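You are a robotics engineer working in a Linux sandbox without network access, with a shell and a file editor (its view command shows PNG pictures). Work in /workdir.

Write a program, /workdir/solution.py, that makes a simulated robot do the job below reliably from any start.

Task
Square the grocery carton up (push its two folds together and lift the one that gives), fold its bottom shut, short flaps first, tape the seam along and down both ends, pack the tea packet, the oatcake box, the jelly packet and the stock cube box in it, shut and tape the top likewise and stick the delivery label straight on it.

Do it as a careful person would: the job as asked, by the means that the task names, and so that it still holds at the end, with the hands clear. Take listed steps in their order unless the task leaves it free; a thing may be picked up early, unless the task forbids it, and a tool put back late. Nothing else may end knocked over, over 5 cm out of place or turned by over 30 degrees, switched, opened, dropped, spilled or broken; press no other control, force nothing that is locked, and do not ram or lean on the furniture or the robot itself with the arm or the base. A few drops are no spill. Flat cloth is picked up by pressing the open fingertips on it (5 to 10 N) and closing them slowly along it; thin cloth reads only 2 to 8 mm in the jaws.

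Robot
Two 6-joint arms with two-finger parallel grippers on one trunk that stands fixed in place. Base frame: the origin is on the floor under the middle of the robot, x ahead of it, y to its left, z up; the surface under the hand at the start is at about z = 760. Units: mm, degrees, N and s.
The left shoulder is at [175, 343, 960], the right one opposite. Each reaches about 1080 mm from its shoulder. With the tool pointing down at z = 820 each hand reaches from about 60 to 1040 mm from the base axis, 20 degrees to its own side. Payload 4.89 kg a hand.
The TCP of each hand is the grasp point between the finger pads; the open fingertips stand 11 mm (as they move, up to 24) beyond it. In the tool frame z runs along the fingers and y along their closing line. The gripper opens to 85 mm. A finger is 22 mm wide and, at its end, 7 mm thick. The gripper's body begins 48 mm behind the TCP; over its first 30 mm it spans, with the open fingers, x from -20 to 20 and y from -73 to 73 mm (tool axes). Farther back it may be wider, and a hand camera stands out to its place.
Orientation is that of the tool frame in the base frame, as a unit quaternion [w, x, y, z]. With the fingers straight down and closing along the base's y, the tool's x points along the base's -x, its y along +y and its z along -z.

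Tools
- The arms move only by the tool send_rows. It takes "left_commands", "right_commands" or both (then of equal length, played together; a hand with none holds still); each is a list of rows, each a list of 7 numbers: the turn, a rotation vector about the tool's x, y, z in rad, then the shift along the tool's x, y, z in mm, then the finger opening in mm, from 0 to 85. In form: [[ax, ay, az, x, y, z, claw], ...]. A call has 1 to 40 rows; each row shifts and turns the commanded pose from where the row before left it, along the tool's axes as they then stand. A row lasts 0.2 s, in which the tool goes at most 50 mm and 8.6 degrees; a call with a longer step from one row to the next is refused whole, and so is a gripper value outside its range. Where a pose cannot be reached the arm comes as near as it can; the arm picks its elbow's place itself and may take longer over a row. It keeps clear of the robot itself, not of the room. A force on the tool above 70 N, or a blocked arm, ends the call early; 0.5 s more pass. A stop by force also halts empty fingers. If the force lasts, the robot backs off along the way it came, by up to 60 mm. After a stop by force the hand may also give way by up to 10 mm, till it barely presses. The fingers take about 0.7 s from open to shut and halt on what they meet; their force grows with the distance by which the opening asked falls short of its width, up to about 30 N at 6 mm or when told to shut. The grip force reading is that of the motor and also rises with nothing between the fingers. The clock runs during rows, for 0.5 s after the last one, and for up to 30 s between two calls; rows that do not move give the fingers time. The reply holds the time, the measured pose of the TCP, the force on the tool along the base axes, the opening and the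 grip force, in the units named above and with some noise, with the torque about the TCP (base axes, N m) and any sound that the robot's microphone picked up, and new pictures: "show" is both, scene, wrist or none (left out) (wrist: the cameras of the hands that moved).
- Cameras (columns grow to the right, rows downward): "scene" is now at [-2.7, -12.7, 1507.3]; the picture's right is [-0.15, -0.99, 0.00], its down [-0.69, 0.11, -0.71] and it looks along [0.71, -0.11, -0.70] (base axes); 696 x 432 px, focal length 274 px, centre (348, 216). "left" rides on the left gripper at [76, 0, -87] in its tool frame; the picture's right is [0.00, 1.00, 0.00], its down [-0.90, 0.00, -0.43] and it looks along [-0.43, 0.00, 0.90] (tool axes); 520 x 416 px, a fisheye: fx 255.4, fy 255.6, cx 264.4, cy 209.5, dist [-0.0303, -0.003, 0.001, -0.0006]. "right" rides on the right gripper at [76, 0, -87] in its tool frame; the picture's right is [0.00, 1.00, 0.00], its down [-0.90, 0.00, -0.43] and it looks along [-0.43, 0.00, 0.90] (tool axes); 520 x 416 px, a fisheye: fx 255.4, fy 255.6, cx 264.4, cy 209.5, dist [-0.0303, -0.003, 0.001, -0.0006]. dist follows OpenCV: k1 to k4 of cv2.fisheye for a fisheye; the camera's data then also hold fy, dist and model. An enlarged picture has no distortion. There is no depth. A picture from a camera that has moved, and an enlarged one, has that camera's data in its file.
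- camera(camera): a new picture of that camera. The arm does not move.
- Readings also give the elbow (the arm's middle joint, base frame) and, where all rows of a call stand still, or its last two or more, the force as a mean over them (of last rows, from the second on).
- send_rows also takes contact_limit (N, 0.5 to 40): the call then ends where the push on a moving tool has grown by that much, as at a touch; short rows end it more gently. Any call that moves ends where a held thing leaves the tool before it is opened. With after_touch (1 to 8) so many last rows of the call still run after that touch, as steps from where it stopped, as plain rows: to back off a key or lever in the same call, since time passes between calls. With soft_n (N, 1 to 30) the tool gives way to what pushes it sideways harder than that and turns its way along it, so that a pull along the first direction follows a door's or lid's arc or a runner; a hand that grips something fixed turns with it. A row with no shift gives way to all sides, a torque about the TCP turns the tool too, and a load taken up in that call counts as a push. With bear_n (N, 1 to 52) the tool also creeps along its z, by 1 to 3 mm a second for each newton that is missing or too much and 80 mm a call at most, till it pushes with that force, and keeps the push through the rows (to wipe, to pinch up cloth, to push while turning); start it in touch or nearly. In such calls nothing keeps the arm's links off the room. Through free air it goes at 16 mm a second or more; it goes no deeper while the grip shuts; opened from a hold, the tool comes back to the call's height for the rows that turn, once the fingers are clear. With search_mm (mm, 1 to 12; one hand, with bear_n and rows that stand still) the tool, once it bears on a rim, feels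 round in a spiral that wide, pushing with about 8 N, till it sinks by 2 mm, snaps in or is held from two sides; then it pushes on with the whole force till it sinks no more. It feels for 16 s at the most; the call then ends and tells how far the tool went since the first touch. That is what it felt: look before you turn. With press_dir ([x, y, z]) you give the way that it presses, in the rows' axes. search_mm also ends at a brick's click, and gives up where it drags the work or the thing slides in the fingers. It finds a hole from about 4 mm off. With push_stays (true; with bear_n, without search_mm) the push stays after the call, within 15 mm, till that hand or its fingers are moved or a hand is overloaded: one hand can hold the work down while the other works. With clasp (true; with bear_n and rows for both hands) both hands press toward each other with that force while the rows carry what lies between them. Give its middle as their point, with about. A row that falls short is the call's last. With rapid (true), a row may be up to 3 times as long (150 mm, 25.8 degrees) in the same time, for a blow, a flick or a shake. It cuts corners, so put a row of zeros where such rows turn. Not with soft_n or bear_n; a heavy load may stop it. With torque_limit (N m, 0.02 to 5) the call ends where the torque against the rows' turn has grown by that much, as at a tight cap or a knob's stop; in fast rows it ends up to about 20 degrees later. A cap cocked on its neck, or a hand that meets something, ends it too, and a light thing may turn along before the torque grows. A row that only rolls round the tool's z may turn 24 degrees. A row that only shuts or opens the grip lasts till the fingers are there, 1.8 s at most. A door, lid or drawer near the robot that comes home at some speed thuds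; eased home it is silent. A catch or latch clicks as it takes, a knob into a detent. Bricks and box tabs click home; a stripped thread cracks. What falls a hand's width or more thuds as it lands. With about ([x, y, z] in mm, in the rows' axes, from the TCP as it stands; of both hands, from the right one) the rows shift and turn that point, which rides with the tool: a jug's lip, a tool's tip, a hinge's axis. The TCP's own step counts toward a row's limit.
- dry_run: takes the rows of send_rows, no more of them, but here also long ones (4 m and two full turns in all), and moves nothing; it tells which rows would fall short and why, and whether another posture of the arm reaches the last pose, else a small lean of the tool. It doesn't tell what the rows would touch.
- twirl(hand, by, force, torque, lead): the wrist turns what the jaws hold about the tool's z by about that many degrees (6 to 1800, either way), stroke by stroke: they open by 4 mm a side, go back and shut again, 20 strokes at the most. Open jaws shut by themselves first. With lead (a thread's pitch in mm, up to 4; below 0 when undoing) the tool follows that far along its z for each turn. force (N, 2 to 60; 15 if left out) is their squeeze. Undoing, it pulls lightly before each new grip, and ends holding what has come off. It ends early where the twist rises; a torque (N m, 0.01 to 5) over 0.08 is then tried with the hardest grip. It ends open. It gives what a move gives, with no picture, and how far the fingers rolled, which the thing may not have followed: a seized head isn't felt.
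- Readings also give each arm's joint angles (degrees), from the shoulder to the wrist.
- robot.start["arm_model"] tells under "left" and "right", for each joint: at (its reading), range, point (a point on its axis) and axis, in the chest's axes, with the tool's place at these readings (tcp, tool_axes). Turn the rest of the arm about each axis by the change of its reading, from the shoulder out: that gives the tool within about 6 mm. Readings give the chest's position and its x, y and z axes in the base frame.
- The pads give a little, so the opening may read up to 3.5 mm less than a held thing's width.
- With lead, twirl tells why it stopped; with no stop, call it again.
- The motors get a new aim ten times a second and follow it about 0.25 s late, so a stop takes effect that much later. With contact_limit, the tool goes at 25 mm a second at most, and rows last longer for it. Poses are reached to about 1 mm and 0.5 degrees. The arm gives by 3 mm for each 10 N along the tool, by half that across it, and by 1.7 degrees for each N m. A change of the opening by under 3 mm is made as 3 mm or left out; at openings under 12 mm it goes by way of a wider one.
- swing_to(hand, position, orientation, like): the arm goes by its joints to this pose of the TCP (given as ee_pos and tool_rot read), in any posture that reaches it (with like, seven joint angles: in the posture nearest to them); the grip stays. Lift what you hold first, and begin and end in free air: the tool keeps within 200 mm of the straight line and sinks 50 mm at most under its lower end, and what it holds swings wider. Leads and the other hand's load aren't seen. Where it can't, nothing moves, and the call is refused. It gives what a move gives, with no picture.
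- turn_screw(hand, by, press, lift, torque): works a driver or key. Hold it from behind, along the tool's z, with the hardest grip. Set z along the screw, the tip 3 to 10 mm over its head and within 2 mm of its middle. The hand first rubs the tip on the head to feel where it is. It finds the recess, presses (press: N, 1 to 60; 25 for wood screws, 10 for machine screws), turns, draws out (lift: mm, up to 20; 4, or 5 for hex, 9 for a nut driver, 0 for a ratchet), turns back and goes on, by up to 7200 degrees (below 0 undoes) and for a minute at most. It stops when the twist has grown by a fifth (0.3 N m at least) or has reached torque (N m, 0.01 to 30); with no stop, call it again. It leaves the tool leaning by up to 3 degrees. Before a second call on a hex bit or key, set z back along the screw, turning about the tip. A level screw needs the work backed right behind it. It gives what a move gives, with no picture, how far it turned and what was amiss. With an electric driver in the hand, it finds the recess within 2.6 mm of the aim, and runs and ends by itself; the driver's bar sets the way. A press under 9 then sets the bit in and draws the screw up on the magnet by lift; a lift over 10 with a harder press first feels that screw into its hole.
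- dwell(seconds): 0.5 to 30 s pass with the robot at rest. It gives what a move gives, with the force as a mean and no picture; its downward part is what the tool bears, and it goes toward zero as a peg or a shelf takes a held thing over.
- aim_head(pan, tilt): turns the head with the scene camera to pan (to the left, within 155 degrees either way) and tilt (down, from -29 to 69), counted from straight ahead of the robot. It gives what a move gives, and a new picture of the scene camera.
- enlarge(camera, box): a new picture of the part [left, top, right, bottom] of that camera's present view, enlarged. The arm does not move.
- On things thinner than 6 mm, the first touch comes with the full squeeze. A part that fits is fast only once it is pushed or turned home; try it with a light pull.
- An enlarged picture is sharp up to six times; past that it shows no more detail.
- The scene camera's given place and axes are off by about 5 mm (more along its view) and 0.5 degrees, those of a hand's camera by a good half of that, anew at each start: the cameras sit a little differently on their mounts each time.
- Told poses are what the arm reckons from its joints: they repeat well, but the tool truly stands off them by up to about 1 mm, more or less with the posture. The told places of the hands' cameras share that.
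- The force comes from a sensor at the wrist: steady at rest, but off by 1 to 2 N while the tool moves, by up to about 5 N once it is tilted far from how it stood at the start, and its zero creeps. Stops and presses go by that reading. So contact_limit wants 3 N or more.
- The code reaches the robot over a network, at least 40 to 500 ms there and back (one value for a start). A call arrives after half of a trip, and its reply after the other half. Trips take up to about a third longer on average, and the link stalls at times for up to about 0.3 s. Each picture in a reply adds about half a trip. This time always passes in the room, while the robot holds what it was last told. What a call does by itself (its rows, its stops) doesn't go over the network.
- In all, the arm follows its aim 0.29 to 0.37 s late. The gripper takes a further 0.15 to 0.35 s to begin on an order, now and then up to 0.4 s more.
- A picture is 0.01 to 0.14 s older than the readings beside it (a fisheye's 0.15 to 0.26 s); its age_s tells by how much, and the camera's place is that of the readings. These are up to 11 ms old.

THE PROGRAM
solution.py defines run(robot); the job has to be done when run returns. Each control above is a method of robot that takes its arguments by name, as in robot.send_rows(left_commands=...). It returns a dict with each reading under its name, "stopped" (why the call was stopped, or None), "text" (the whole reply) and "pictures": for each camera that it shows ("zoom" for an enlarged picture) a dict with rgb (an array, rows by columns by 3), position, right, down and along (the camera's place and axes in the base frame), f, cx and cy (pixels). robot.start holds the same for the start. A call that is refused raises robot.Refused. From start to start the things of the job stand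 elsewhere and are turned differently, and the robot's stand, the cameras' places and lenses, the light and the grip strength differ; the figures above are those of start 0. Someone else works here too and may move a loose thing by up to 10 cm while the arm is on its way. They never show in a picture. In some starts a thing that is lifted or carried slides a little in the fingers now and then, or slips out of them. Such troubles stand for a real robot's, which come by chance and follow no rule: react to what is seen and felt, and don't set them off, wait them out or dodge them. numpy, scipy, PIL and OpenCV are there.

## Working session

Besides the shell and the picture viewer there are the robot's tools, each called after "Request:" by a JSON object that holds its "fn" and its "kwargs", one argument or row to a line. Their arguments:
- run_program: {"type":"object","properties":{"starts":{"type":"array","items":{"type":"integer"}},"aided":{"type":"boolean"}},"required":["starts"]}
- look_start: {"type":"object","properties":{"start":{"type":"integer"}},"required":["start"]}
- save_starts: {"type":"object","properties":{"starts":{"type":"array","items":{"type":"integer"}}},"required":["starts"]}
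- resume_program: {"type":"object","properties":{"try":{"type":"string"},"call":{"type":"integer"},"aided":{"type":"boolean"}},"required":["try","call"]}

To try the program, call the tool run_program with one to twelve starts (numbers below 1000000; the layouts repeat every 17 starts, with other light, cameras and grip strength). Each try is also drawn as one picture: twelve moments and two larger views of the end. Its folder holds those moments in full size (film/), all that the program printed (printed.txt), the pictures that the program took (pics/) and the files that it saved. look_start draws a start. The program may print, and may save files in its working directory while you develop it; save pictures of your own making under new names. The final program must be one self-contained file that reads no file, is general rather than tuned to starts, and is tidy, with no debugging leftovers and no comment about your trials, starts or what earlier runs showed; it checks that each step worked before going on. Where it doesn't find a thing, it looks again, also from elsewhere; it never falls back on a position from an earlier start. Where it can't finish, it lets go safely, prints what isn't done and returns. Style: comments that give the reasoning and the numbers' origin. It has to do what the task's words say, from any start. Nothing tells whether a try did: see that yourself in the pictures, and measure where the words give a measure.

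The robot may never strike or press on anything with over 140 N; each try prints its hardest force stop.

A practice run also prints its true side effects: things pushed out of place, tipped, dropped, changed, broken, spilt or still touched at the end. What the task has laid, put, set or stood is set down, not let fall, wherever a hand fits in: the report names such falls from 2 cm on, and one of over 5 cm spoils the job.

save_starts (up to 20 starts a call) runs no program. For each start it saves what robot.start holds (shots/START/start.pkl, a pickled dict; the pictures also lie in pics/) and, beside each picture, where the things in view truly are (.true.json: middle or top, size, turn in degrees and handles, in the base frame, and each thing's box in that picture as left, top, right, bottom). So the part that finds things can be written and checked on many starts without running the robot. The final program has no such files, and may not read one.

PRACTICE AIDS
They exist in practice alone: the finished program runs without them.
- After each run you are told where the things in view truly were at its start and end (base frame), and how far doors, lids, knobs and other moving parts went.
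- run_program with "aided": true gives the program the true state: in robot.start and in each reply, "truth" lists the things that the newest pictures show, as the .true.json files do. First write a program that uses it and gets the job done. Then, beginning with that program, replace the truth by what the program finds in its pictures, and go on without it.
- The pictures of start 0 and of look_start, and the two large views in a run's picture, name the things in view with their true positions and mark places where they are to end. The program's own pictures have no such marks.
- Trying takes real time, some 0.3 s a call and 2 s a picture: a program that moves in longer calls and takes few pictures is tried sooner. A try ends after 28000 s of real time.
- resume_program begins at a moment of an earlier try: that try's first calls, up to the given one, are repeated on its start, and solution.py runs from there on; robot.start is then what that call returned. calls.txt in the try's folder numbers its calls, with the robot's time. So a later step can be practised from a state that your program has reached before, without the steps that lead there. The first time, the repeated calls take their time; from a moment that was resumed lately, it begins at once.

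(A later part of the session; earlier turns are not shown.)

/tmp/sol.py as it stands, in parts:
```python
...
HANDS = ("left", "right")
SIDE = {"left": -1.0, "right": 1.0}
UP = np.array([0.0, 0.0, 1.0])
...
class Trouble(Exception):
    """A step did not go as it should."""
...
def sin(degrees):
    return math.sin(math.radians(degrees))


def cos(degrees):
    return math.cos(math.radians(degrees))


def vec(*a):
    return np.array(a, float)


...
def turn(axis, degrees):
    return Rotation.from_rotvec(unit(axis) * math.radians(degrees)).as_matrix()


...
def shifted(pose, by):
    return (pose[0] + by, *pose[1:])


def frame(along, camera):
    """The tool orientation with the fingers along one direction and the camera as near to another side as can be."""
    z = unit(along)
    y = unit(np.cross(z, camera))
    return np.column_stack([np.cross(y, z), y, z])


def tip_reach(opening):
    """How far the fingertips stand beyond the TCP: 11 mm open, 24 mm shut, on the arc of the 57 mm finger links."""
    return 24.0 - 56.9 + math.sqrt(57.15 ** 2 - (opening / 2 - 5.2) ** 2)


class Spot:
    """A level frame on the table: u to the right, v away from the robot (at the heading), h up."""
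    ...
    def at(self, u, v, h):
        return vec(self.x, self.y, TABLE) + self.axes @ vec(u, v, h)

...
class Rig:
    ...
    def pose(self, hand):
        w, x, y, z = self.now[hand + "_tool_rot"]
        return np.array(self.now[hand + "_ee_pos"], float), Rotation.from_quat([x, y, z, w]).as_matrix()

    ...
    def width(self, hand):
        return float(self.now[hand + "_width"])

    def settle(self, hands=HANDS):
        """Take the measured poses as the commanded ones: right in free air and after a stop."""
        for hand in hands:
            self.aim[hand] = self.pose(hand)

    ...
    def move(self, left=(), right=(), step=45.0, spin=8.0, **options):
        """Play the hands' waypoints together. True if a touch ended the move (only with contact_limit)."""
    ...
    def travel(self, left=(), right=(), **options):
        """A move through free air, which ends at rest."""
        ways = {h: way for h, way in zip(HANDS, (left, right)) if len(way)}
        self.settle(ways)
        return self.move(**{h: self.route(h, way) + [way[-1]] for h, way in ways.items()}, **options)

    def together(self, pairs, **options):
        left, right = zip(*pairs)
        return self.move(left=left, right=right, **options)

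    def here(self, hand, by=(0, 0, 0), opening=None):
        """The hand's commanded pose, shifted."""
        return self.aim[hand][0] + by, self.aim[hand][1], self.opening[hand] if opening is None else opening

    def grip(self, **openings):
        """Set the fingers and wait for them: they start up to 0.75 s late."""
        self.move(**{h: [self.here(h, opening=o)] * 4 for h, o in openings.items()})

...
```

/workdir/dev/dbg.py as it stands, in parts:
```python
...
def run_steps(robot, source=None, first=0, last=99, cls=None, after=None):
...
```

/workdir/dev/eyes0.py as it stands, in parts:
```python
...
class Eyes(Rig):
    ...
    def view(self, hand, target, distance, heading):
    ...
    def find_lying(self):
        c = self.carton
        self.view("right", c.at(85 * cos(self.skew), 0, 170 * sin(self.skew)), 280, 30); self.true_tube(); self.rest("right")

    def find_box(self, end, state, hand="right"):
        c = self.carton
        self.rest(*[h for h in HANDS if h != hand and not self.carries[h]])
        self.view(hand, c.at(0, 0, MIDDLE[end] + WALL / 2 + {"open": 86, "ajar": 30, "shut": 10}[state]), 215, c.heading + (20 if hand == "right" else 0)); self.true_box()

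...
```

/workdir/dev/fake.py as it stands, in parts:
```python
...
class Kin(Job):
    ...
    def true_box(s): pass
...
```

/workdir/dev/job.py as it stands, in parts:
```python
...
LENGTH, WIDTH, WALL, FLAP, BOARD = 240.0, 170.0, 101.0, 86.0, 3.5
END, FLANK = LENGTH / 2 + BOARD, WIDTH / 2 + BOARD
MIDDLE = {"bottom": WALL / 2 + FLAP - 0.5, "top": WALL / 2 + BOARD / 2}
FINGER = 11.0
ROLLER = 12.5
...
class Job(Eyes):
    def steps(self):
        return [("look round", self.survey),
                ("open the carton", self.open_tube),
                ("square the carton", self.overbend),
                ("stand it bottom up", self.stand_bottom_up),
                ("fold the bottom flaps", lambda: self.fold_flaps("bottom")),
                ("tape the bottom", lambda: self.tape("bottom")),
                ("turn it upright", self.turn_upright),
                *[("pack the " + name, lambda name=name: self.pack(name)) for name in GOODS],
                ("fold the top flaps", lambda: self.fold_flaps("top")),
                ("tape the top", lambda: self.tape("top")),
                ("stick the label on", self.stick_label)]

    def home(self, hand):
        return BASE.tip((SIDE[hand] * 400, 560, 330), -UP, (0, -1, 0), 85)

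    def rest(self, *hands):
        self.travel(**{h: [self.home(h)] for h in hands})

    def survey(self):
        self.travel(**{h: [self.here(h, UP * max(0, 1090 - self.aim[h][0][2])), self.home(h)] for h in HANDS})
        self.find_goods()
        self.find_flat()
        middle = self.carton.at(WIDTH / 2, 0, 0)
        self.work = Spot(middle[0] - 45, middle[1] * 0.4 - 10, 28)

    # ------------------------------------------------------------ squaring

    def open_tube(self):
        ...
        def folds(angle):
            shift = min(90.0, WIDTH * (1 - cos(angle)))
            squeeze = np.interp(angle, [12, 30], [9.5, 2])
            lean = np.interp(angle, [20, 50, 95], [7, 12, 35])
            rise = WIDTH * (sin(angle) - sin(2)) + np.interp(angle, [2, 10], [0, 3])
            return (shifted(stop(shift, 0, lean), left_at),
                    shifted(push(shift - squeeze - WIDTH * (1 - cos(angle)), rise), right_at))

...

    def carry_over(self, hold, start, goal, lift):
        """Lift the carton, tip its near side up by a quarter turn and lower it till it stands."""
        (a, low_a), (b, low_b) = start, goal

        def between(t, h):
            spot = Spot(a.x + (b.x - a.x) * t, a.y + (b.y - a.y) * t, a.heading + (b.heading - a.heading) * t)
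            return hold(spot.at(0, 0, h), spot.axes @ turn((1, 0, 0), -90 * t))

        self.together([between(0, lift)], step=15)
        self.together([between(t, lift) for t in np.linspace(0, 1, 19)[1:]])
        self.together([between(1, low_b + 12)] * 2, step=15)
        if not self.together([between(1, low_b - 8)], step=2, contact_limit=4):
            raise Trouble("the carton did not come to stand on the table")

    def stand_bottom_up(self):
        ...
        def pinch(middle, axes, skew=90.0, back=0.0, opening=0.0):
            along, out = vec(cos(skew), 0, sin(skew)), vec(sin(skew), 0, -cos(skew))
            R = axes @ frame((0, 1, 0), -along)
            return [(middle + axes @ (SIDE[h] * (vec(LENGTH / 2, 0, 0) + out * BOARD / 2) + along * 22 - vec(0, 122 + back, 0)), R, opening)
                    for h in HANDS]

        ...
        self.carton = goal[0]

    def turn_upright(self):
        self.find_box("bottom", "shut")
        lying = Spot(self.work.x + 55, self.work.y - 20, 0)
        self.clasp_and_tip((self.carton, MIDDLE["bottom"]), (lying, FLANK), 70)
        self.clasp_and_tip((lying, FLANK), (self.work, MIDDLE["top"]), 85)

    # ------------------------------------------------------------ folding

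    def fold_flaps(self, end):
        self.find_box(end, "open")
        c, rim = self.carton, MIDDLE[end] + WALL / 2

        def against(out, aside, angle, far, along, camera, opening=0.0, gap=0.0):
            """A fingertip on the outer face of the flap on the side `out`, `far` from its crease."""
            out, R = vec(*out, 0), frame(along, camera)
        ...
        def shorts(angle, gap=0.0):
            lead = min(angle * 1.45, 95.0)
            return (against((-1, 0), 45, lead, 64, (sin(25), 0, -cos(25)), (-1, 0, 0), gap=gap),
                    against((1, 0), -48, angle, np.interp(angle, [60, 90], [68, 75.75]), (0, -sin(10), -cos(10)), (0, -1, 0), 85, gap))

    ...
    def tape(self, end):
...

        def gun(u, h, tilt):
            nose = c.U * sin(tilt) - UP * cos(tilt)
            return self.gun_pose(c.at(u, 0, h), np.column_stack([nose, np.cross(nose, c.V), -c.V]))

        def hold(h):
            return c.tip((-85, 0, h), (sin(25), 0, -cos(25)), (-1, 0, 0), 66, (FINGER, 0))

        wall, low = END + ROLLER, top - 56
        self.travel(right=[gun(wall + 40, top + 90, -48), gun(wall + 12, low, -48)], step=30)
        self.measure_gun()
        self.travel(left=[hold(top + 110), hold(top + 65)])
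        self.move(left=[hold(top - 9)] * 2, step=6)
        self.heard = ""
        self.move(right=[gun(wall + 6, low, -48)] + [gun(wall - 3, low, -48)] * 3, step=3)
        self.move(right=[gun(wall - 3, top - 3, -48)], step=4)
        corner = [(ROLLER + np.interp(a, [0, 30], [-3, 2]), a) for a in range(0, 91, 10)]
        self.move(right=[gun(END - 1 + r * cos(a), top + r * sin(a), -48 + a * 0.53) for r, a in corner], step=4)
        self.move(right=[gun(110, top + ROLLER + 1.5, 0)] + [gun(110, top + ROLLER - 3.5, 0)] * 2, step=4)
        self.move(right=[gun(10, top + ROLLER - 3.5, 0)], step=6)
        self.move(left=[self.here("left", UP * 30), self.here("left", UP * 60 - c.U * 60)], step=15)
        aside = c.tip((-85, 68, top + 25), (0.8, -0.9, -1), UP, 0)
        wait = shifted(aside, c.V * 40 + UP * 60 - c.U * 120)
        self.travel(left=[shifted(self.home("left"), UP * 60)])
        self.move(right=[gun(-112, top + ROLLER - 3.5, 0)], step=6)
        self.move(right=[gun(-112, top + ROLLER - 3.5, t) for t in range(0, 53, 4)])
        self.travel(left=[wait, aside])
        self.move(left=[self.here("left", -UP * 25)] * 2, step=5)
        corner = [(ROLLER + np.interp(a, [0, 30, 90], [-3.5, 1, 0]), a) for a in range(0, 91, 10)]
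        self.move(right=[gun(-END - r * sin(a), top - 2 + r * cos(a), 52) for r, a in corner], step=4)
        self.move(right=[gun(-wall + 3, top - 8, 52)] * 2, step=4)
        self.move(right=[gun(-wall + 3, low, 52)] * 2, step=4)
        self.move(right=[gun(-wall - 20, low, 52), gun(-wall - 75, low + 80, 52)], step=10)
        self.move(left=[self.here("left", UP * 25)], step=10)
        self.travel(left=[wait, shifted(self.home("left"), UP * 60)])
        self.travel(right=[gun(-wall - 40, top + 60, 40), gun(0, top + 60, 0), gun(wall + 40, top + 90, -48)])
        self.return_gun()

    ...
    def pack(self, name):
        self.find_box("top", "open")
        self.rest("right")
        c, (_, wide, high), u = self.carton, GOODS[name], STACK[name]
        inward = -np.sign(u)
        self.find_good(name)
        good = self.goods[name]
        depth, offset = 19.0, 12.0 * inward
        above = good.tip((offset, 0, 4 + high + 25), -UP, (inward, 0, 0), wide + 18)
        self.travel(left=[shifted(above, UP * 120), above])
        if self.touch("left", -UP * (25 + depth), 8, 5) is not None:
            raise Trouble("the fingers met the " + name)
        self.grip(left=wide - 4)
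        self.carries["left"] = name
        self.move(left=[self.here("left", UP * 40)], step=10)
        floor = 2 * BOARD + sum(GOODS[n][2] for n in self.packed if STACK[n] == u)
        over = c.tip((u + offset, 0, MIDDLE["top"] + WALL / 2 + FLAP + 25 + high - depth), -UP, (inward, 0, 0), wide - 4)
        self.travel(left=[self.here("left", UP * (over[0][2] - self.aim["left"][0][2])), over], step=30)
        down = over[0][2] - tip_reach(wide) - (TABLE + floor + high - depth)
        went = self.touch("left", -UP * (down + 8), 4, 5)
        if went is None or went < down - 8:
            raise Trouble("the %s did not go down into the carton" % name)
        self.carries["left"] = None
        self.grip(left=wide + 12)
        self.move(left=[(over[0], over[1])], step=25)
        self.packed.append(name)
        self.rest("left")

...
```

```bash
cd /workdir/dev; cat eyes0.py dbg.py mk.sh log.sh fake.py
```

```text
CAMERA_AT = vec(76, 0, -87)


class Eyes(Rig):
    def __init__(self, robot):
        super().__init__(robot)
        self.goods, self.packed = {}, []

    def view(self, hand, target, distance, heading):
        side = vec(cos(heading), sin(heading), 0)
        R = frame(side * sin(10) - UP * cos(10), side)
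        pose = target + (UP - side * 0.06) * distance - R @ CAMERA_AT, R, 85
        high = max(pose[0][2], self.aim[hand][0][2])
        way = [self.here(hand, UP * (high - self.aim[hand][0][2])), shifted(pose, UP * (high - pose[0][2])), pose]
        self.travel(**{hand: way})
        return self.picture(hand)

    def picture(self, hand):
        self.now = self.robot.camera(camera=hand)
        return self.now["pictures"][hand]

    def find_goods(self):
        self.view("left", vec(720, 280, 800), 350, 0); self.true_goods(); self.rest("left")

    def find_good(self, name):
        self.view("left", self.goods[name].at(0, 0, 40), 200, -20); self.true_goods()

    def find_flat(self):
        self.view("right", self.carton.at(85, 0, 7) if hasattr(self, "carton") else vec(750, -40, 767), 350, 30); self.true_tube(); self.rest("right")

    def find_lying(self):
        c = self.carton
        self.view("right", c.at(85 * cos(self.skew), 0, 170 * sin(self.skew)), 280, 30); self.true_tube(); self.rest("right")

    def find_box(self, end, state, hand="right"):
        c = self.carton
        self.rest(*[h for h in HANDS if h != hand and not self.carries[h]])
        self.view(hand, c.at(0, 0, MIDDLE[end] + WALL / 2 + {"open": 86, "ajar": 30, "shut": 10}[state]), 215, c.heading + (20 if hand == "right" else 0)); self.true_box()

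    def find_gun(self):
        self.view("right", vec(740, -380, 810), 280, 15); self.true_gun()

    def measure_gun(self):
        self.picture("right"); self.true_gun_in_hand()


import json, pickle, os, sys, time
np.set_printoptions(precision=1, suppress=True, linewidth=250)
def log(*a):
    with open('log.txt', 'a') as f: f.write(' '.join(str(x) for x in a) + '\n')
def fmt(v): return ','.join('%.1f' % x for x in v)
def truth(r): return {t['name'].replace('grocery carton ', ''): t for t in r.get('truth', [])}
def tr(r):
    T = truth(r); out = []
    for n in sorted(T):
        t = T[n]
        if 'now' in t: out.append('%s=%.0f' % (''.join(w[0] for w in n.split()), t['now']))
        elif n == 'inside': out.append('in %s y%s' % (t.get('top'), t.get('yaw')))
    return ' '.join(out)
def caller():
    f = sys._getframe(2); names = []
    while f:
        n = f.f_code.co_name
        if n not in ('send', 'move', 'call', 'together', 'travel', '<lambda>', 'run', 'picture', 'run_steps') and f.f_globals is globals(): names.append('%s:%d' % (n, f.f_lineno))
        f = f.f_back
    return '<'.join(names[:2])
class Counted:
    def __init__(s, robot, n=0): s._r = robot; s.n = n; s.start = robot.start; s.Refused = robot.Refused; s.job = None
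    def __getattr__(s, name):
        f = getattr(s._r, name)
        def call(**kw):
            s.n += 1; r = f(**kw); g = s.job; who = caller()
            line = '%d t%.0f %s' % (s.n, r['t'], who)
            if name == 'send_rows':
                for h in HANDS:
                    F = np.array(r[h + '_ft_force'])
                    if h + '_commands' in kw or np.linalg.norm(F) > 6.5:
                        p = np.array(r[h + '_ee_pos']); e = p - g.aim[h][0]
                        line += ' |%s %s' % (h[0], ','.join('%.0f' % x for x in p)) + (' e' + fmt(e) if np.abs(e).max() > 1.5 else '') + ' F' + fmt(F) + ' w%.0f' % r[h + '_width']
            else:
                line += ' ' + name + ' ' + tr(r)
                for k, p in r['pictures'].items():
                    pickle.dump(dict(pic=p, truth=truth(r), who=who, now={k: v for k, v in r.items() if k not in ('pictures', 'truth')}, state=snapshot(g)), open('pic_%03d.pkl' % s.n, 'wb'))
            odd = [l[:160] for l in r['text'].splitlines() if not l.startswith(('t:', 'left_', 'right_', 'chest', 'head pan', 'left joints', 'right joints'))]
            log(line, *(odd if name == 'send_rows' else []))
            return r
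        return call
def snapshot(g):
    def enc(v):
        if isinstance(v, Spot): return ('Spot', v.x, v.y, v.heading)
        if isinstance(v, dict): return {k: enc(x) for k, x in v.items()}
        return v
    return {k: enc(v) for k, v in g.__dict__.items() if k not in ('robot', 'now', 'arm')}
def restore(g, s):
    def dec(v):
        if isinstance(v, tuple) and len(v) == 4 and isinstance(v[0], str) and v[0] == 'Spot': return Spot(*v[1:])
        if isinstance(v, dict): return {k: dec(x) for k, x in v.items()}
        return v
    g.__dict__.update({k: dec(v) for k, v in s.items()})
def shot(g, box=(250, 110, 430, 250)):
    try: return g.robot.enlarge(camera='scene', box=list(box))
    except Exception as e: log('no shot', e)
def wrap(a, about=0.0, period=180.0): return (a - about + period / 2) % period - period / 2 + about
class Truth:
    def true_goods(s):
        for n, t in truth(s.now).items():
            if n in GOODS: s.goods[n] = Spot(*t['centre'][:2], wrap(t['yaw'] + 90))
    def true_tube(s):
        T = truth(s.now); i = T['inside']; c = Spot(*i['top'][:2], i['yaw'] + 90).moved(v=44.3)
        s.carton = c; s.skew = T['left wall']['now'] if 'left wall' in T else 180 - T['back wall']['now']
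    def true_box(s):
        i = truth(s.now)['inside']; s.carton = Spot(*i['top'][:2], wrap(i['yaw'] + 90))
    def true_gun(s):
        t = truth(s.now)['red tape gun']; g = Spot(*t['handles'][0][:2], t['yaw']); s.gun = g.moved(u=33, v=236)
    def true_gun_in_hand(s):
        t = truth(s.now)['red tape gun']; p, R = s.pose('right')
        ce, ha = R.T @ (np.array(t['centre']) - p), R.T @ (np.array(t['handles'][0]) - p)
        d = math.degrees(math.atan2(ce[2] - ha[2], ce[0] - ha[0]))
        Rg = turn([0, 1, 0], -d) @ np.diag([1., -1, -1]); log('gun in hand: delta %.1f handle' % d, ha); ha[1] = 0
        s.gun_in_hand = ha - Rg @ vec(-236, 33, 0), Rg
class Dev(Job, Truth): pass
def run_steps(robot, source=None, first=0, last=99, cls=None, after=None):
    c = Counted(robot)
    if source:
        s = pickle.load(open('/workdir/runs/%s/ck_%d.pkl' % (source, first), 'rb'))
        c.start = {**s['start'], **robot.start}; c.n = s['n']
    g = (cls or Dev)(c); c.job = g
    if source: restore(g, s['state'])
    for i, (name, step) in enumerate(g.steps()):
        if i < first: continue
        pickle.dump(dict(n=c.n, state=snapshot(g), start={k: c.start[k] for k in ('arm_model', 'chest position')}), open('ck_%d.pkl' % i, 'wb'))
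        log('==== STEP', i, name, 'from call', c.n, 'real %.0f' % (time.time() % 100000))
        if i > last: break
        try: step()
        except Exception as e:
            import traceback; log(traceback.format_exc(limit=-4)); shot(g); return g
        if after: after(g)
    return g
#!/bin/bash
# usage: mk.sh file...   -> solution.py
cd /workdir/dev; cat "$@" > ../solution.py; python3 -m py_compile ../solution.py
#!/bin/bash
cd /workdir; d=$(ls -d runs/* | sort -V | tail -1); echo $d; cat $d/log.txt | sed 's/inside[^;]*; //; s/  */ /g; s/\[ /[/g; s/\.0\b//g' | tail -${1:-200}; tail -5 $d/printed.txt
import sys, pickle, json, glob, collections
src = ''.join(open('/workdir/dev/' + f).read() for f in ('core.py', 'eyes0.py', 'job.py', 'dbg.py')); exec(compile(src, 'sol', 'exec'))
open('/tmp/sol.py', 'w').write(src)
def seg(a, b, r, name): return [(a + (b - a) * t, r, name) for t in np.linspace(0, 1, max(2, int(np.linalg.norm(b - a) / 20)))]
def body(A, q, op):
    p, R, P, _ = A.forward(q); z = R[:, 2]; wc = p - 242 * z
    lat = unit(P[4] - P[3]); d5 = unit(wc - P[4])
    s = seg(P[2], P[3], 40, 'fore') + seg(P[3] - lat * 15, P[4], 42, 'w1') + seg(P[4] - d5 * 15, wc, 42, 'w2') + seg(wc - z * 15, p - 135 * z, 39, 'w3')
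    s += seg(P[2] - lat * 10, P[2] + lat * 135, 60, 'elbow')
    k = np.interp(op, [0, 85], [62, 75]); zk = np.interp(op, [0, 85], [-62, -38])
    for sy in (-1, 1):
        for sx in (-1, 1):
            s += [(p + R @ vec(sx * 8, sy * (k - 8), zk), 8, 'knuckle'), (p + R @ vec(sx * 12, sy * 35, -90), 8, 'palm')]
        s += [(p + R @ vec(0, sy * (op / 2 + 5), -5), 8, 'finger')]
    for zz in (-98, -110): s += [(p + R @ vec(84, 0, zz), 14, 'cam'), (p + R @ vec(-42, 0, zz), 13, 'block')]
    return s, p, R
def arr(b): return np.array([x[0] for x in b]), np.array([x[1] for x in b], float)
def gap(a, b):
    (Pa, ra), (Pb, rb) = arr(a), arr(b)
    D = np.linalg.norm(Pa[:, None] - Pb[None], axis=2) - ra[:, None] - rb[None]
    i, j = np.unravel_index(D.argmin(), D.shape); return D[i, j], a[i][2] + '-' + b[j][2]
def boxgap(b, spot, size, h0=0):
    P, r = arr(b); L = (P - spot.at(0, 0, h0 + size[2] / 2)) @ spot.axes
    D = np.linalg.norm(np.maximum(np.abs(L) - np.array(size) / 2, 0), axis=1) - r; i = D.argmin(); return D[i], b[i][2]
def gunbody(o, RG):
    s = seg(o + RG @ vec(-285, 33, 0), o + RG @ vec(-165, 33, 0), 17, 'handle') + [(o + RG @ vec(0, 0, c), 13, 'roller') for c in (-14, 14)]
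    return s + [(o + RG @ vec(-106 + 42 * cos(a), 60 + 42 * sin(a), c), 13, 'roll') for a in range(0, 360, 30) for c in (-14, 14)]
class Fake:
    class Refused(Exception): pass
    def __init__(s, n):
        s.start = pickle.load(open(f'/workdir/shots/{n}/start.pkl', 'rb')); s.A = {h: Arm(s.start, h) for h in HANDS}
        s.q = {h: s.A[h].at.copy() for h in HANDS}; s.p = {h: s.A[h].forward(s.q[h])[:2] for h in HANDS}; s.op = dict(left=85, right=85); s.T = {}
        for f in glob.glob(f'/workdir/shots/{n}/pics/*.true.json'):
            for t in json.load(open(f))['things']: s.T[t['name']] = t
        t = s.T['tea packet']['centre']; s.dx = 70 * (t[0] > 680); s.dy = 70 * (t[1] > 290)
        s.T.setdefault('red tape gun', dict(centre=[758, -327], handles=[[664, -344]], yaw=-1))
        s.bad = collections.OrderedDict(); s.calls = s.rows = 0; s.start = {**s.start, **s.reply()}
    def reply(s, stopped=None):
        r = dict(t=0, stopped=stopped, text='', pictures=dict(left=None, right=None))
        for h in HANDS:
            x, y, z, w = Rotation.from_matrix(s.p[h][1]).as_quat(); q = s.q[h]
            r.update({h + '_ee_pos': s.p[h][0], h + '_tool_rot': [w, x, y, z], h + '_ft_force': [0, 0, 0], h + '_joint angles': [q[0], q[1], 0, *q[2:]]})
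            r[h + '_width'] = s.op[h] or (22 if 'gun' in getattr(s, 'who', '') else 3.6)
        return r
    def camera(s, camera): return s.reply()
    def flag(s, kind, val, what=''):
        k = (s.step, s.who, kind)
        if k not in s.bad or val < s.bad[k][0]: s.bad[k] = (val, what)
    def send_rows(s, left_commands=None, right_commands=None, contact_limit=None, **kw):
        s.who = caller(); C = {h: c for h, c in zip(HANDS, (left_commands, right_commands)) if c}; n = len(next(iter(C.values()))); s.calls += 1
        stop = None
        if contact_limit and contact_limit <= 7:
            d = np.linalg.norm(next(iter(C.values()))[0][3:6])
            if n < 40: n -= int(4 / d + 0.5); stop = 'touch'
        for i in range(n):
            s.rows += 1
            for h, c in C.items():
                r = c[i]; p, R = s.p[h]
                assert np.linalg.norm(r[3:6]) <= 50 and np.linalg.norm(r[:3]) <= math.radians(8.6)
                s.p[h] = p + R @ np.array(r[3:6]), R @ Rotation.from_rotvec(r[:3]).as_matrix(); s.op[h] = r[6]
                q = s.A[h].follow(s.p[h], s.q[h])
                if q is None: s.flag(h + ' UNREACHABLE', -1, fmt(s.p[h][0])); continue
                if np.abs(q - s.q[h]).max() > 25: s.flag(h + ' jump', -np.abs(q - s.q[h]).max(), fmt(q))
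                s.q[h] = q; m = np.minimum(q - s.A[h].range[:, 0], s.A[h].range[:, 1] - q)
                if q[2] < 28: s.flag(h + ' elbow', q[2])
                m[2] = 99
                if m.min() < 3: s.flag(h + ' limit', m.min(), fmt(q))
                if min(abs(q[4]), 180 - abs(q[4])) < 20: s.flag(h + ' singular', abs(q[4]))
            if i % 2 and i < n - 1: continue
            g = s.job; B = {}
            for h in HANDS: B[h], p, R = body(s.A[h], s.q[h], s.op[h])
            if g.carries['right'] == 'tape gun':
                B['right'] = B['right'] + gunbody(p + R @ g.gun_in_hand[0], R @ g.gun_in_hand[1])
            d, w = gap(B['left'], B['right'])
            if d < 25: s.flag('arms', d, w)
            lab = s.T['delivery label']
            obs = dict(table=(Spot(950 + s.dx, -300 + s.dy, 0), (1400, 800, 40), -40), leaflet=(Spot(1015 + s.dx, -90 + s.dy, 0), (420, 200, 100), 0), leaflet2=(Spot(1040 + s.dx, -90 + s.dy, 0), (420, 200, 265), 0),
                       goods=(Spot(760 + s.dx, 247 + s.dy, 0), (125, 300, 44), 0), feeder=(Spot(lab['centre'][0] + 26, lab['centre'][1], 0), (120, 120, 75), 0))
            t = s.T['red tape gun']
            if g.carries['right'] != 'tape gun': obs['gun'] = (Spot(t['centre'][0] + 50, t['centre'][1], t['yaw']), (125, 200, 58), 0)
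            if hasattr(g, 'carton') and not s.step.startswith(('look', 'open', 'square', 'stand', 'turn')):
                rim = MIDDLE['bottom' if 'bottom' in s.step else 'top'] + 50.5
                obs['carton'] = (g.carton, (247, 177, rim), 0)
                if s.step.startswith('pack'):
                    del obs['carton']
                    for k in (-1, 1): obs['end%d' % k] = (g.carton.moved(u=k * 122), (3.5, 177, rim + 86), 0); obs['flank%d' % k] = (g.carton.moved(v=k * 87), (247, 3.5, rim + 86), 0)
            for h in C:
                b = [x for x in B[h] if x[2] not in ('finger', 'roller')]
                for name, o in obs.items():
                    d, w = boxgap(b, *o)
                    if d < 12: s.flag(h + ' ' + name, d, w)
        return s.reply(stop)
class Kin(Job):
    def true_goods(s):
        for n in GOODS: t = s.robot.T[n]; s.goods[n] = Spot(*t['centre'][:2], wrap(t['yaw'] + 90))
    def true_tube(s):
        if not hasattr(s, 'carton'): i = s.robot.T['grocery carton inside']; s.carton = Spot(*i['top'][:2], i['yaw'] + 90).moved(v=44.3); s.skew = 2
    def true_box(s): pass
    def true_gun(s): t = s.robot.T['red tape gun']; s.gun = Spot(*t['handles'][0][:2], t['yaw']).moved(u=33, v=236)
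    def true_gun_in_hand(s): pass
if __name__ == '__main__':
    allbad = collections.OrderedDict(); only = [a for a in sys.argv[1:] if not a.isdigit()]
    for n in [int(a) for a in sys.argv[1:] if a.isdigit()]:
        r = Fake(n); g = Kin(r); r.job = g
        for name, step in g.steps():
            r.step = name
            try: step()
            except Trouble as e: print(n, name, 'TROUBLE', e, r.who); g.carries = dict.fromkeys(HANDS); g.carton = g.work
        print(n, 'calls', r.calls, 'rows', r.rows, 'work', g.work)
        for k, v in r.bad.items():
            k = (k[1], k[2]); e = allbad.setdefault(k, [v[0], v[1], set()]); e[2].add(n)
            if v[0] < e[0]: e[:2] = v
    for k, e in allbad.items(): print('%-42s %-18s %6.0f %s %s' % (*k, e[0], e[1], sorted(e[2])))
```

```bash
cd /workdir/dev; python3 - <<'E'
import re
s=open('eyes0.py').read()
s=s.replace('self.view("left", vec(720, 280, 800), 350, 0)','self.view("left", vec(720, 280, 800), 350, -20)')
s=s.replace('{"open": 86, "ajar": 30, "shut": 10}[state]), 215,','{"open": 86, "ajar": 30, "shut": 10}[state]), 190,')
open('eyes0.py','w').write(s)
s=open('job.py').read()
s=s.replace('[7, 12, 35]','[7, 12, 30]')
s=s.replace('R = axes @ frame((0, 1, 0), -along)','R = axes @ frame(vec(0, cos(12), 0) - along * sin(12), -along)')
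s=s.replace('(self.work, MIDDLE["top"]), 85)','(self.work, MIDDLE["top"]), 65)')
s=s.replace('''        wall, low = END + ROLLER, top - 56
''','''        wall, low, first = END + ROLLER, top - 56, -40
''').replace('-48 + a * 0.53','first * (1 - a / 90)').replace('-48','first').replace('against((1, 0), first,','against((1, 0), -48,')
open('job.py','w').write(s)
E
grep -n "first" job.py; time python3 fake.py 0 7 10
```

```text
298:        wall, low, first = END + ROLLER, top - 56, -40
299:        self.travel(right=[gun(wall + 40, top + 90, first), gun(wall + 12, low, first)], step=30)
304:        self.move(right=[gun(wall + 6, low, first)] + [gun(wall - 3, low, first)] * 3, step=3)
305:        self.move(right=[gun(wall - 3, top - 3, first)], step=4)
307:        self.move(right=[gun(END - 1 + r * cos(a), top + r * sin(a), first * (1 - a / 90)) for r, a in corner], step=4)
325:        self.travel(right=[gun(-wall - 40, top + 60, 40), gun(0, top + 60, 0), gun(wall + 40, top + 90, first)])
0 fold the bottom flaps TROUBLE a place is out of the right arm's reach rest:348<find_box:305
0 pack the tea packet TROUBLE a place is out of the right arm's reach rest:348<find_box:305
0 pack the oatcake box TROUBLE a place is out of the right arm's reach rest:348<find_box:305
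0 pack the jelly packet TROUBLE a place is out of the right arm's reach rest:348<find_box:305
0 pack the stock cube box TROUBLE a place is out of the right arm's reach rest:348<find_box:305
0 fold the top flaps TROUBLE a place is out of the right arm's reach rest:348<find_box:305
0 tape the top TROUBLE a place is out of the right arm's reach rest:348<find_box:305
0 calls 109 rows 1348 work (696.2, -38.1, 28.0 deg)
7 fold the bottom flaps TROUBLE a place is out of the right arm's reach rest:348<find_box:305
7 tape the bottom TROUBLE a place is out of the right arm's reach rest:348<find_box:305
7 turn it upright TROUBLE a place is out of the right arm's reach rest:348<find_box:305
7 pack the tea packet TROUBLE a place is out of the right arm's reach rest:348<find_box:305
7 pack the oatcake box TROUBLE a place is out of the right arm's reach rest:348<find_box:305
7 pack the jelly packet TROUBLE a place is out of the right arm's reach rest:348<find_box:305
7 pack the stock cube box TROUBLE a place is out of the right arm's reach rest:348<find_box:305
7 fold the top flaps TROUBLE a place is out of the right arm's reach rest:348<find_box:305
7 tape the top TROUBLE a place is out of the right arm's reach rest:348<find_box:305
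7 calls 47 rows 584 work (743.9, -54.2, 28.0 deg)
10 fold the bottom flaps TROUBLE a place is out of the right arm's reach rest:348<find_box:305
10 pack the tea packet TROUBLE a place is out of the right arm's reach rest:348<find_box:305
10 pack the oatcake box TROUBLE a place is out of the right arm's reach rest:348<find_box:305
10 pack the jelly packet TROUBLE a place is out of the right arm's reach rest:348<find_box:305
10 pack the stock cube box TROUBLE a place is out of the right arm's reach rest:348<find_box:305
10 fold the top flaps TROUBLE a place is out of the right arm's reach rest:348<find_box:305
10 tape the top TROUBLE a place is out of the right arm's reach rest:348<find_box:305
10 calls 109 rows 1345 work (688.5, -8.8, 28.0 deg)
touch:264<open_tube:378                    right gun               1 knuckle [0, 7, 10]
touch:264<open_tube:381                    right gun               1 knuckle [0, 7, 10]
open_tube:395<<module>:107                 left goods             10 cam [0, 10]
open_tube:400<<module>:107                 left goods             10 cam [0, 10]
carry_over:453<stand_bottom_up:480         right elbow            25  [0, 7, 10]
stand_bottom_up:483<<module>:107           right elbow            21  [0, 10]
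view:283<find_box:306                      right elbow            21  [0, 10]
take_gun:583<tape:601                      right table             8 roll [0, 10]
tape:637<<module>:107                      arms                   22 knuckle-handle [0, 10]
touch:264<return_gun:591                   right table            -4 roll [0, 10]
grip:259<return_gun:594                    right gun              10 knuckle [0, 10]
carry_over:453<clasp_and_tip:507           right elbow            22  [0, 10]
carry_over:454<clasp_and_tip:507           right elbow            24  [0, 10]
carry_over:454<clasp_and_tip:507           right leaflet2         -3 w3 [0, 10]
carry_over:455<clasp_and_tip:507           right leaflet2         -5 w3 [0, 10]
clasp_and_tip:508<turn_upright:516         right leaflet2        -12 w3 [0, 10]
clasp_and_tip:509<turn_upright:516         right leaflet2         -2 w2 [0, 10]
clasp_and_tip:509<turn_upright:516         right elbow            12  [0, 10]
clasp_and_tip:509<turn_upright:516         right UNREACHABLE      -1 783.4,-194.7,985.7 [0, 10]
open_tube:393<<module>:107                 right gun               1 knuckle [7]
open_tube:395<<module>:107                 right gun               5 knuckle [7]
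carry_over:453<stand_bottom_up:480         right UNREACHABLE      -1 820.4,-151.3,1062.0 [7]
carry_over:454<stand_bottom_up:480         right UNREACHABLE      -1 820.4,-151.3,1051.3 [7]
carry_over:454<stand_bottom_up:480         right elbow             6  [7, 10]
carry_over:455<stand_bottom_up:480         right elbow             7  [7]
grip:259<stand_bottom_up:482               right elbow            15  [7]
stand_bottom_up:483<<module>:107           right UNREACHABLE      -1 820.4,-151.3,1044.0 [7]
tape:634<<module>:107                      arms                   22 fore-handle [10]
real	0m4.617s
user	0m4.637s
sys	0m0.091s
```

```bash
cd /workdir/dev; python3 - <<'E'
s=open('job.py').read()
a=s.index('    def carry_over'); b=s.index('    # ------------------------------------------------------------ folding')
new='''    def carry(self, hold, start, goal, tip):
        """Lift the carton, tip its near side up by `tip` degrees on the way to the goal, and lower it till it stands."""
        (a, low_a), (b, low_b) = start, goal

        def between(t, clear):
            spot = Spot(a.x + (b.x - a.x) * t, a.y + (b.y - a.y) * t, a.heading + (b.heading - a.heading) * t)
            corner = low_a * cos(tip * t) + low_b * sin(tip * t)
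            return hold(spot.at(0, 0, corner + clear), spot.axes @ turn((1, 0, 0), -tip * t))

        clear = 22 if tip else 12
        self.together([between(0, clear)], step=6)
        self.together([between(t, clear) for t in np.linspace(0, 1, 19 if tip else 9)[1:]] + [between(1, 10)] * 3, step=15)
        if not self.together([between(1, -8)], step=2, contact_limit=4):
            raise Trouble("the carton did not come to stand on the table")
        self.carton = b

    def stand_bottom_up(self):
        self.find_lying()
        c, skew = self.carton, self.skew

        def pinch(middle, axes, skew=90.0, back=0.0, opening=0.0):
            along, out = vec(cos(skew), 0, sin(skew)), vec(sin(skew), 0, -cos(skew))
            R = axes @ frame(vec(0, cos(8), 0) - along * sin(8), -along)
            return [(middle + axes @ (SIDE[h] * (vec(LENGTH / 2, 0, 0) + out * BOARD / 2) + along * 22 - vec(0, 122 + back, 0)), R, opening)
                    for h in HANDS]

        middle = c.at(WIDTH / 2 * cos(skew), 0, BOARD + WIDTH / 2 * sin(skew))
        before = pinch(middle, c.axes, skew, 50, 44)
        above = [(p + UP * 150, turn(c.U, -35) @ R, o) for p, R, o in before]
        self.travel(left=[above[0], before[0]], right=[above[1], before[1]])
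        self.settle()
        if self.together([pinch(middle, c.axes, skew, 0, 44)], step=5, contact_limit=8):
            raise Trouble("a finger met the edge of a flap")
        self.grip(left=0, right=0)
        if not all(1.5 < self.width(h) < 6 for h in HANDS):
            raise Trouble("a short flap is not between the fingers")
        self.carries = dict.fromkeys(HANDS, "carton")
        self.together([pinch(middle + UP * 12, c.axes, skew), pinch(middle + UP * 22, c.axes)], step=5)
        self.carry(pinch, (Spot(*middle[:2], c.heading), FLANK), (self.near, MIDDLE["bottom"]), 90)
        self.carries = dict.fromkeys(HANDS)
        self.grip(left=40, right=40)
        self.together([[self.here(h, UP * 55) for h in HANDS]])
        self.rest(*HANDS)

    def clasp_and_carry(self, start, goal, tip):
        c, height = start
        slant = 78 if tip else 15

        def clasp(middle, axes, reach):
            poses = []
            for hand in HANDS:
                out = vec(SIDE[hand], 0, 0)
                R = axes @ frame(vec(0, sin(slant), -cos(slant)) * cos(30) - out * sin(30), out)
                poses.append((middle + axes @ out * reach - R @ vec(-FINGER, 0, tip_reach(70)), R, 70))
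            return poses

        def over(poses, c):
            return [(c.at(SIDE[h] * (END + 70), -50, 290), c.axes @ frame((-SIDE[h] * 0.4, 0.4, -1), (SIDE[h], 0, 0)), 70) for h in HANDS]

        middle = c.at(0, 0, height)
        beside = clasp(middle, c.axes, END + 15)
        apart = [shifted(pose, SIDE[h] * c.U * 30 + UP * 70) for h, pose in zip(HANDS, beside)]
        above = over(beside, c)
        self.travel(left=[above[0], apart[0], beside[0]], right=[above[1], apart[1], beside[1]])
        self.settle()
        if not self.together([clasp(middle, c.axes, END - 8)], step=2, contact_limit=4):
            raise Trouble("the carton is not between the hands")
        closed = (self.aim["right"][0] - beside[1][0] - self.aim["left"][0] + beside[0][0]) @ c.U
        reach = END + 15 + closed / 2 - 2.5
        self.together([clasp(middle, c.axes, reach)] * 3, step=2)
        self.carry(lambda at, axes: clasp(at, axes, reach), start, goal, tip)
        c = self.carton
        self.together([[self.here(h, SIDE[h] * c.U * 15) for h in HANDS]] * 2, step=5)
        self.together([[self.here(h, SIDE[h] * c.U * 25 + UP * 60) for h in HANDS], over(None, c)])

    def bring_to_work(self, end):
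        self.clasp_and_carry((self.carton, MIDDLE[end]), (self.work, MIDDLE[end]), 0)

    def turn_upright(self):
        self.find_box("bottom", "shut")
        self.clasp_and_carry((self.carton, MIDDLE["bottom"]), (self.near, FLANK), 90)
        self.clasp_and_carry((self.near, FLANK), (self.near, MIDDLE["top"]), 90)
        self.find_box("top", "open")
        self.bring_to_work("top")

'''
s=s[:a]+new+s[b:]
s=s.replace('''        self.work = Spot(middle[0] - 45, middle[1] * 0.4 - 10, 28)
''','''        self.work = Spot(middle[0] - 45, middle[1] * 0.4 - 10, 28)
        self.near = Spot(self.work.x - 25, self.work.y, 0)
''')
s=s.replace('''                ("fold the bottom flaps",''','''                ("set it", lambda: (self.find_box("bottom", "open"), self.bring_to_work("bottom"))),
                ("fold the bottom flaps",''')
open('job.py','w').write(s)
s=open('fake.py').read()
s=s.replace("'stand', 'turn')","'stand', 'turn', 'set')")
open('fake.py','w').write(s)
E
time python3 fake.py 0 7 10
```

```text
0 calls 238 rows 3410 work (696.2, -38.1, 28.0 deg)
7 pack the jelly packet TROUBLE a place is out of the left arm's reach pack:669<<module>:107
7 pack the stock cube box TROUBLE a place is out of the left arm's reach view:283<find_good:294
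7 calls 219 rows 3160 work (743.9, -54.2, 28.0 deg)
10 calls 238 rows 3413 work (688.5, -8.8, 28.0 deg)
touch:264<open_tube:380                    right gun               1 knuckle [0, 7, 10]
touch:264<open_tube:383                    right gun               1 knuckle [0, 7, 10]
open_tube:397<<module>:107                 left goods             10 cam [0, 10]
open_tube:402<<module>:107                 left goods             10 cam [0, 10]
view:283<find_box:306                      right limit            -4 18.6,20.3,82.6,112.9,89.8,178.6 [0, 7, 10]
clasp_and_carry:509<bring_to_work:522      right limit             2 20.1,15.3,90.9,116.8,88.8,-173.1 [0]
fold_flaps:559<<module>:107                arms                   22 knuckle-knuckle [0, 7, 10]
fold_flaps:565<<module>:107                arms                   25 knuckle-w3 [0, 7, 10]
take_gun:596<tape:614                      right table             8 roll [0, 7, 10]
tape:650<<module>:107                      arms                   14 knuckle-handle [0, 7, 10]
touch:264<return_gun:604                   right table            -4 roll [0, 7, 10]
grip:259<return_gun:607                    right gun              10 knuckle [0, 7, 10]
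tape:624<<module>:107                      right feeder            5 w1 [0]
tape:624<<module>:107                      right table             7 w2 [0, 7, 10]
tape:629<<module>:107                      right table             7 w2 [0, 7, 10]
tape:629<<module>:107                      right feeder            7 w1 [0]
tape:630<<module>:107                      right table            10 w2 [0, 7, 10]
tape:630<<module>:107                      right feeder           12 w1 [0]
open_tube:395<<module>:107                 right gun               1 knuckle [7]
open_tube:397<<module>:107                 right gun               5 knuckle [7]
tape:647<<module>:107                      arms                   22 fore-handle [7, 10]
tape:648<<module>:107                      arms                   25 fore-handle [7]
tape:649<<module>:107                      arms                    7 knuckle-handle [7]
real	0m12.323s
user	0m12.353s
sys	0m0.080s
```

```bash
cd /workdir/dev; python3 - <<'E'
s=open('eyes0.py').read()
s=s.replace('''        high = max(pose[0][2], self.aim[hand][0][2])
        way = [self.here(hand, UP * (high - self.aim[hand][0][2])), shifted(pose, UP * (high - pose[0][2])), pose]
        self.travel(**{hand: way})
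''','''        self.travel(**{hand: [pose]})
''')
s=s.replace('hand="right"):','hand="left"):').replace('c.heading + (20 if hand == "right" else 0)); self.true_box()','c.heading); self.true_box()')
s=s.replace('''        self.rest(*[h for h in HANDS if h != hand and not self.carries[h]])
''','''        self.rest(*HANDS)
''')
open('eyes0.py','w').write(s)
s=open('job.py').read()
s=s.replace('top - 56, -40','top - 56, -32')
s=s.replace('''        self.travel(left=[shifted(above, UP * 120), above])
''','''        self.travel(left=[shifted(above, UP * 30), above])
''')
s=s.replace('''        self.travel(left=[self.here("left", UP * (over[0][2] - self.aim["left"][0][2])), over], step=30)
''','''        risen = vec(min(good.x, self.work.x), good.y, over[0][2]), above[1]
        self.travel(left=[risen, over], step=30)
''')
s=s.replace('''        self.find_box("top", "open")
        self.rest("right")
''','''        self.find_box("top", "open")
        self.rest("left")
''')
s=s.replace('''        self.travel(**{h: [self.home(h)] for h in hands})
''','''        away = [h for h in hands if np.linalg.norm(self.aim[h][0] - self.home(h)[0]) > 10]
        if away:
            self.travel(**{h: [self.home(h)] for h in away})
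''')
open('job.py','w').write(s)
E
cat > r0.py <<'E'


def run(robot):
    run_steps(robot, after=shot)
E
time python3 fake.py 0 7 10 3 8
```

```text
0 calls 228 rows 3227 work (696.2, -38.1, 28.0 deg)
7 pack the jelly packet TROUBLE a place is out of the left arm's reach pack:669<<module>:107
7 pack the stock cube box TROUBLE a place is out of the left arm's reach pack:669<<module>:107
7 calls 212 rows 2990 work (743.9, -54.2, 28.0 deg)
10 calls 228 rows 3232 work (688.5, -8.8, 28.0 deg)
3 calls 221 rows 3139 work (695.8, -15.5, 28.0 deg)
8 pack the jelly packet TROUBLE a place is out of the left arm's reach pack:669<<module>:107
8 pack the stock cube box TROUBLE a place is out of the left arm's reach pack:669<<module>:107
8 calls 212 rows 2984 work (765.8, -43.5, 28.0 deg)
touch:264<open_tube:380                    right gun               1 knuckle [0, 3, 7, 8, 10]
touch:264<open_tube:383                    right gun               1 knuckle [0, 3, 7, 8, 10]
open_tube:397<<module>:107                 left goods             10 cam [0, 3, 8, 10]
open_tube:402<<module>:107                 left goods             10 cam [0, 3, 8, 10]
fold_flaps:559<<module>:107                arms                   22 knuckle-knuckle [0, 3, 7, 8, 10]
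fold_flaps:565<<module>:107                arms                   25 knuckle-w3 [0, 3, 7, 8, 10]
take_gun:596<tape:614                      right table             8 roll [0, 3, 7, 8, 10]
tape:650<<module>:107                      arms                    6 knuckle-handle [0, 3, 7, 8, 10]
touch:264<return_gun:604                   right table            -4 roll [0, 3, 7, 8, 10]
grip:259<return_gun:607                    right gun              10 knuckle [0, 3, 7, 8, 10]
open_tube:395<<module>:107                 right gun               1 knuckle [7]
open_tube:397<<module>:107                 right gun               5 knuckle [7]
tape:647<<module>:107                      arms                   16 fore-handle [3, 7, 8, 10]
tape:648<<module>:107                      arms                   17 fore-handle [7, 8]
tape:649<<module>:107                      arms                   -4 knuckle-handle [7, 8]
pack:664<<module>:107                      left elbow             22  [7, 8]
touch:264<pack:665                         left elbow             25  [7, 8]
pack:669<<module>:107                      left elbow             25  [7, 8]
real	0m19.059s
user	0m19.116s
sys	0m0.079s
```

```bash
cd /workdir/dev; python3 - <<'E'
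s=open('job.py').read()
s=s.replace('gun(-wall - 75, low + 80, 52)], step=10)','gun(-wall - 115, low + 10, 52)], step=10)')
s=s.replace('''        self.move(left=[self.here("left", UP * 25)], step=10)
        self.travel(left=[wait, shifted(self.home("left"), UP * 60)])
''','''        self.move(left=[self.here("left", UP * 25)], right=[gun(-wall - 40, low + 10, 52)], step=10)
        self.travel(left=[wait, shifted(self.home("left"), UP * 60)])
''')
s=s.replace('''        self.near = Spot(self.work.x - 25, self.work.y, 0)''','''        self.near = Spot(self.work.x - 25, self.work.y + 25, 0)''')
s=s.replace('''        self.find_box("top", "open")
        self.bring_to_work("top")
''','')
s=s.replace('''                ("fold the top flaps",''','''                ("set it", lambda: (self.find_box("top", "open"), self.bring_to_work("top"))),
                ("fold the top flaps",''')
s=s.replace('FLAP + 25 + high - depth','FLAP + 18 + high - depth')
open('job.py','w').write(s)
E
time python3 fake.py 0 7 10 3 8; grep -n "" /tmp/sol.py | sed -n '644,652p'
```

```text
0 calls 228 rows 3246 work (696.2, -38.1, 28.0 deg)
7 calls 221 rows 3156 work (743.9, -54.2, 28.0 deg)
10 calls 228 rows 3251 work (688.5, -8.8, 28.0 deg)
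3 calls 221 rows 3158 work (695.8, -15.5, 28.0 deg)
8 calls 221 rows 3154 work (765.8, -43.5, 28.0 deg)
touch:264<open_tube:381                    right gun               1 knuckle [0, 3, 7, 8, 10]
touch:264<open_tube:384                    right gun               1 knuckle [0, 3, 7, 8, 10]
open_tube:398<<module>:107                 left goods             10 cam [0, 3, 8, 10]
open_tube:403<<module>:107                 left goods             10 cam [0, 3, 8, 10]
fold_flaps:558<<module>:107                arms                   22 knuckle-knuckle [0, 3, 7, 8, 10]
fold_flaps:564<<module>:107                arms                   25 knuckle-w3 [0, 3, 7, 8, 10]
take_gun:595<tape:613                      right table             8 roll [0, 3, 7, 8, 10]
touch:264<return_gun:603                   right table            -4 roll [0, 3, 7, 8, 10]
grip:259<return_gun:606                    right gun              10 knuckle [0, 3, 7, 8, 10]
clasp_and_carry:510<turn_upright:528       left goods              1 knuckle [0, 8]
clasp_and_carry:512<turn_upright:528       left goods              7 knuckle [0]
open_tube:396<<module>:107                 right gun               1 knuckle [7]
open_tube:398<<module>:107                 right gun               5 knuckle [7]
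pack:663<<module>:107                      left elbow             22  [7, 8]
touch:264<pack:664                         left elbow             25  [7, 8]
pack:668<<module>:107                      left elbow             25  [7, 8]
tape:649<<module>:107                      arms                   22 knuckle-handle [3, 10]
644:        self.move(right=[gun(-wall + 3, top - 8, 52)] * 2, step=4)
645:        self.move(right=[gun(-wall + 3, low, 52)] * 2, step=4)
646:        self.move(right=[gun(-wall - 20, low, 52), gun(-wall - 115, low + 10, 52)], step=10)
647:        self.move(left=[self.here("left", UP * 25)], right=[gun(-wall - 40, low + 10, 52)], step=10)
648:        self.travel(left=[wait, shifted(self.home("left"), UP * 60)])
649:        self.travel(right=[gun(-wall - 40, top + 60, 40), gun(0, top + 60, 0), gun(wall + 40, top + 90, first)])
650:        self.return_gun()
651:
652:    # ------------------------------------------------------------ packing
real	0m20.373s
user	0m20.448s
sys	0m0.068s
```

```bash
cd /workdir/dev; sed -i 's/self.work.y + 25, 0)/self.work.y + 5, 0)/' job.py; python3 fake.py 0 7 8 9 | grep -v "open_tube\|gun"; ./mk.sh core.py eyes0.py job.py dbg.py r0.py
```

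```text
0 calls 228 rows 3254 work (696.2, -38.1, 28.0 deg)
7 calls 221 rows 3168 work (743.9, -54.2, 28.0 deg)
8 calls 221 rows 3162 work (765.8, -43.5, 28.0 deg)
9 calls 221 rows 3171 work (747.6, -51.5, 28.0 deg)
fold_flaps:558<<module>:107                arms                   22 knuckle-knuckle [0, 7, 8, 9]
fold_flaps:564<<module>:107                arms                   25 knuckle-w3 [0, 7, 8, 9]
pack:663<<module>:107                      left elbow              3  [7, 8, 9]
touch:264<pack:664                         left elbow             14  [7, 8, 9]
pack:668<<module>:107                      left elbow             14  [7, 8, 9]
grip:259<pack:666                          left elbow             18  [9]
pack:672<<module>:107                      left elbow             26  [9]
```

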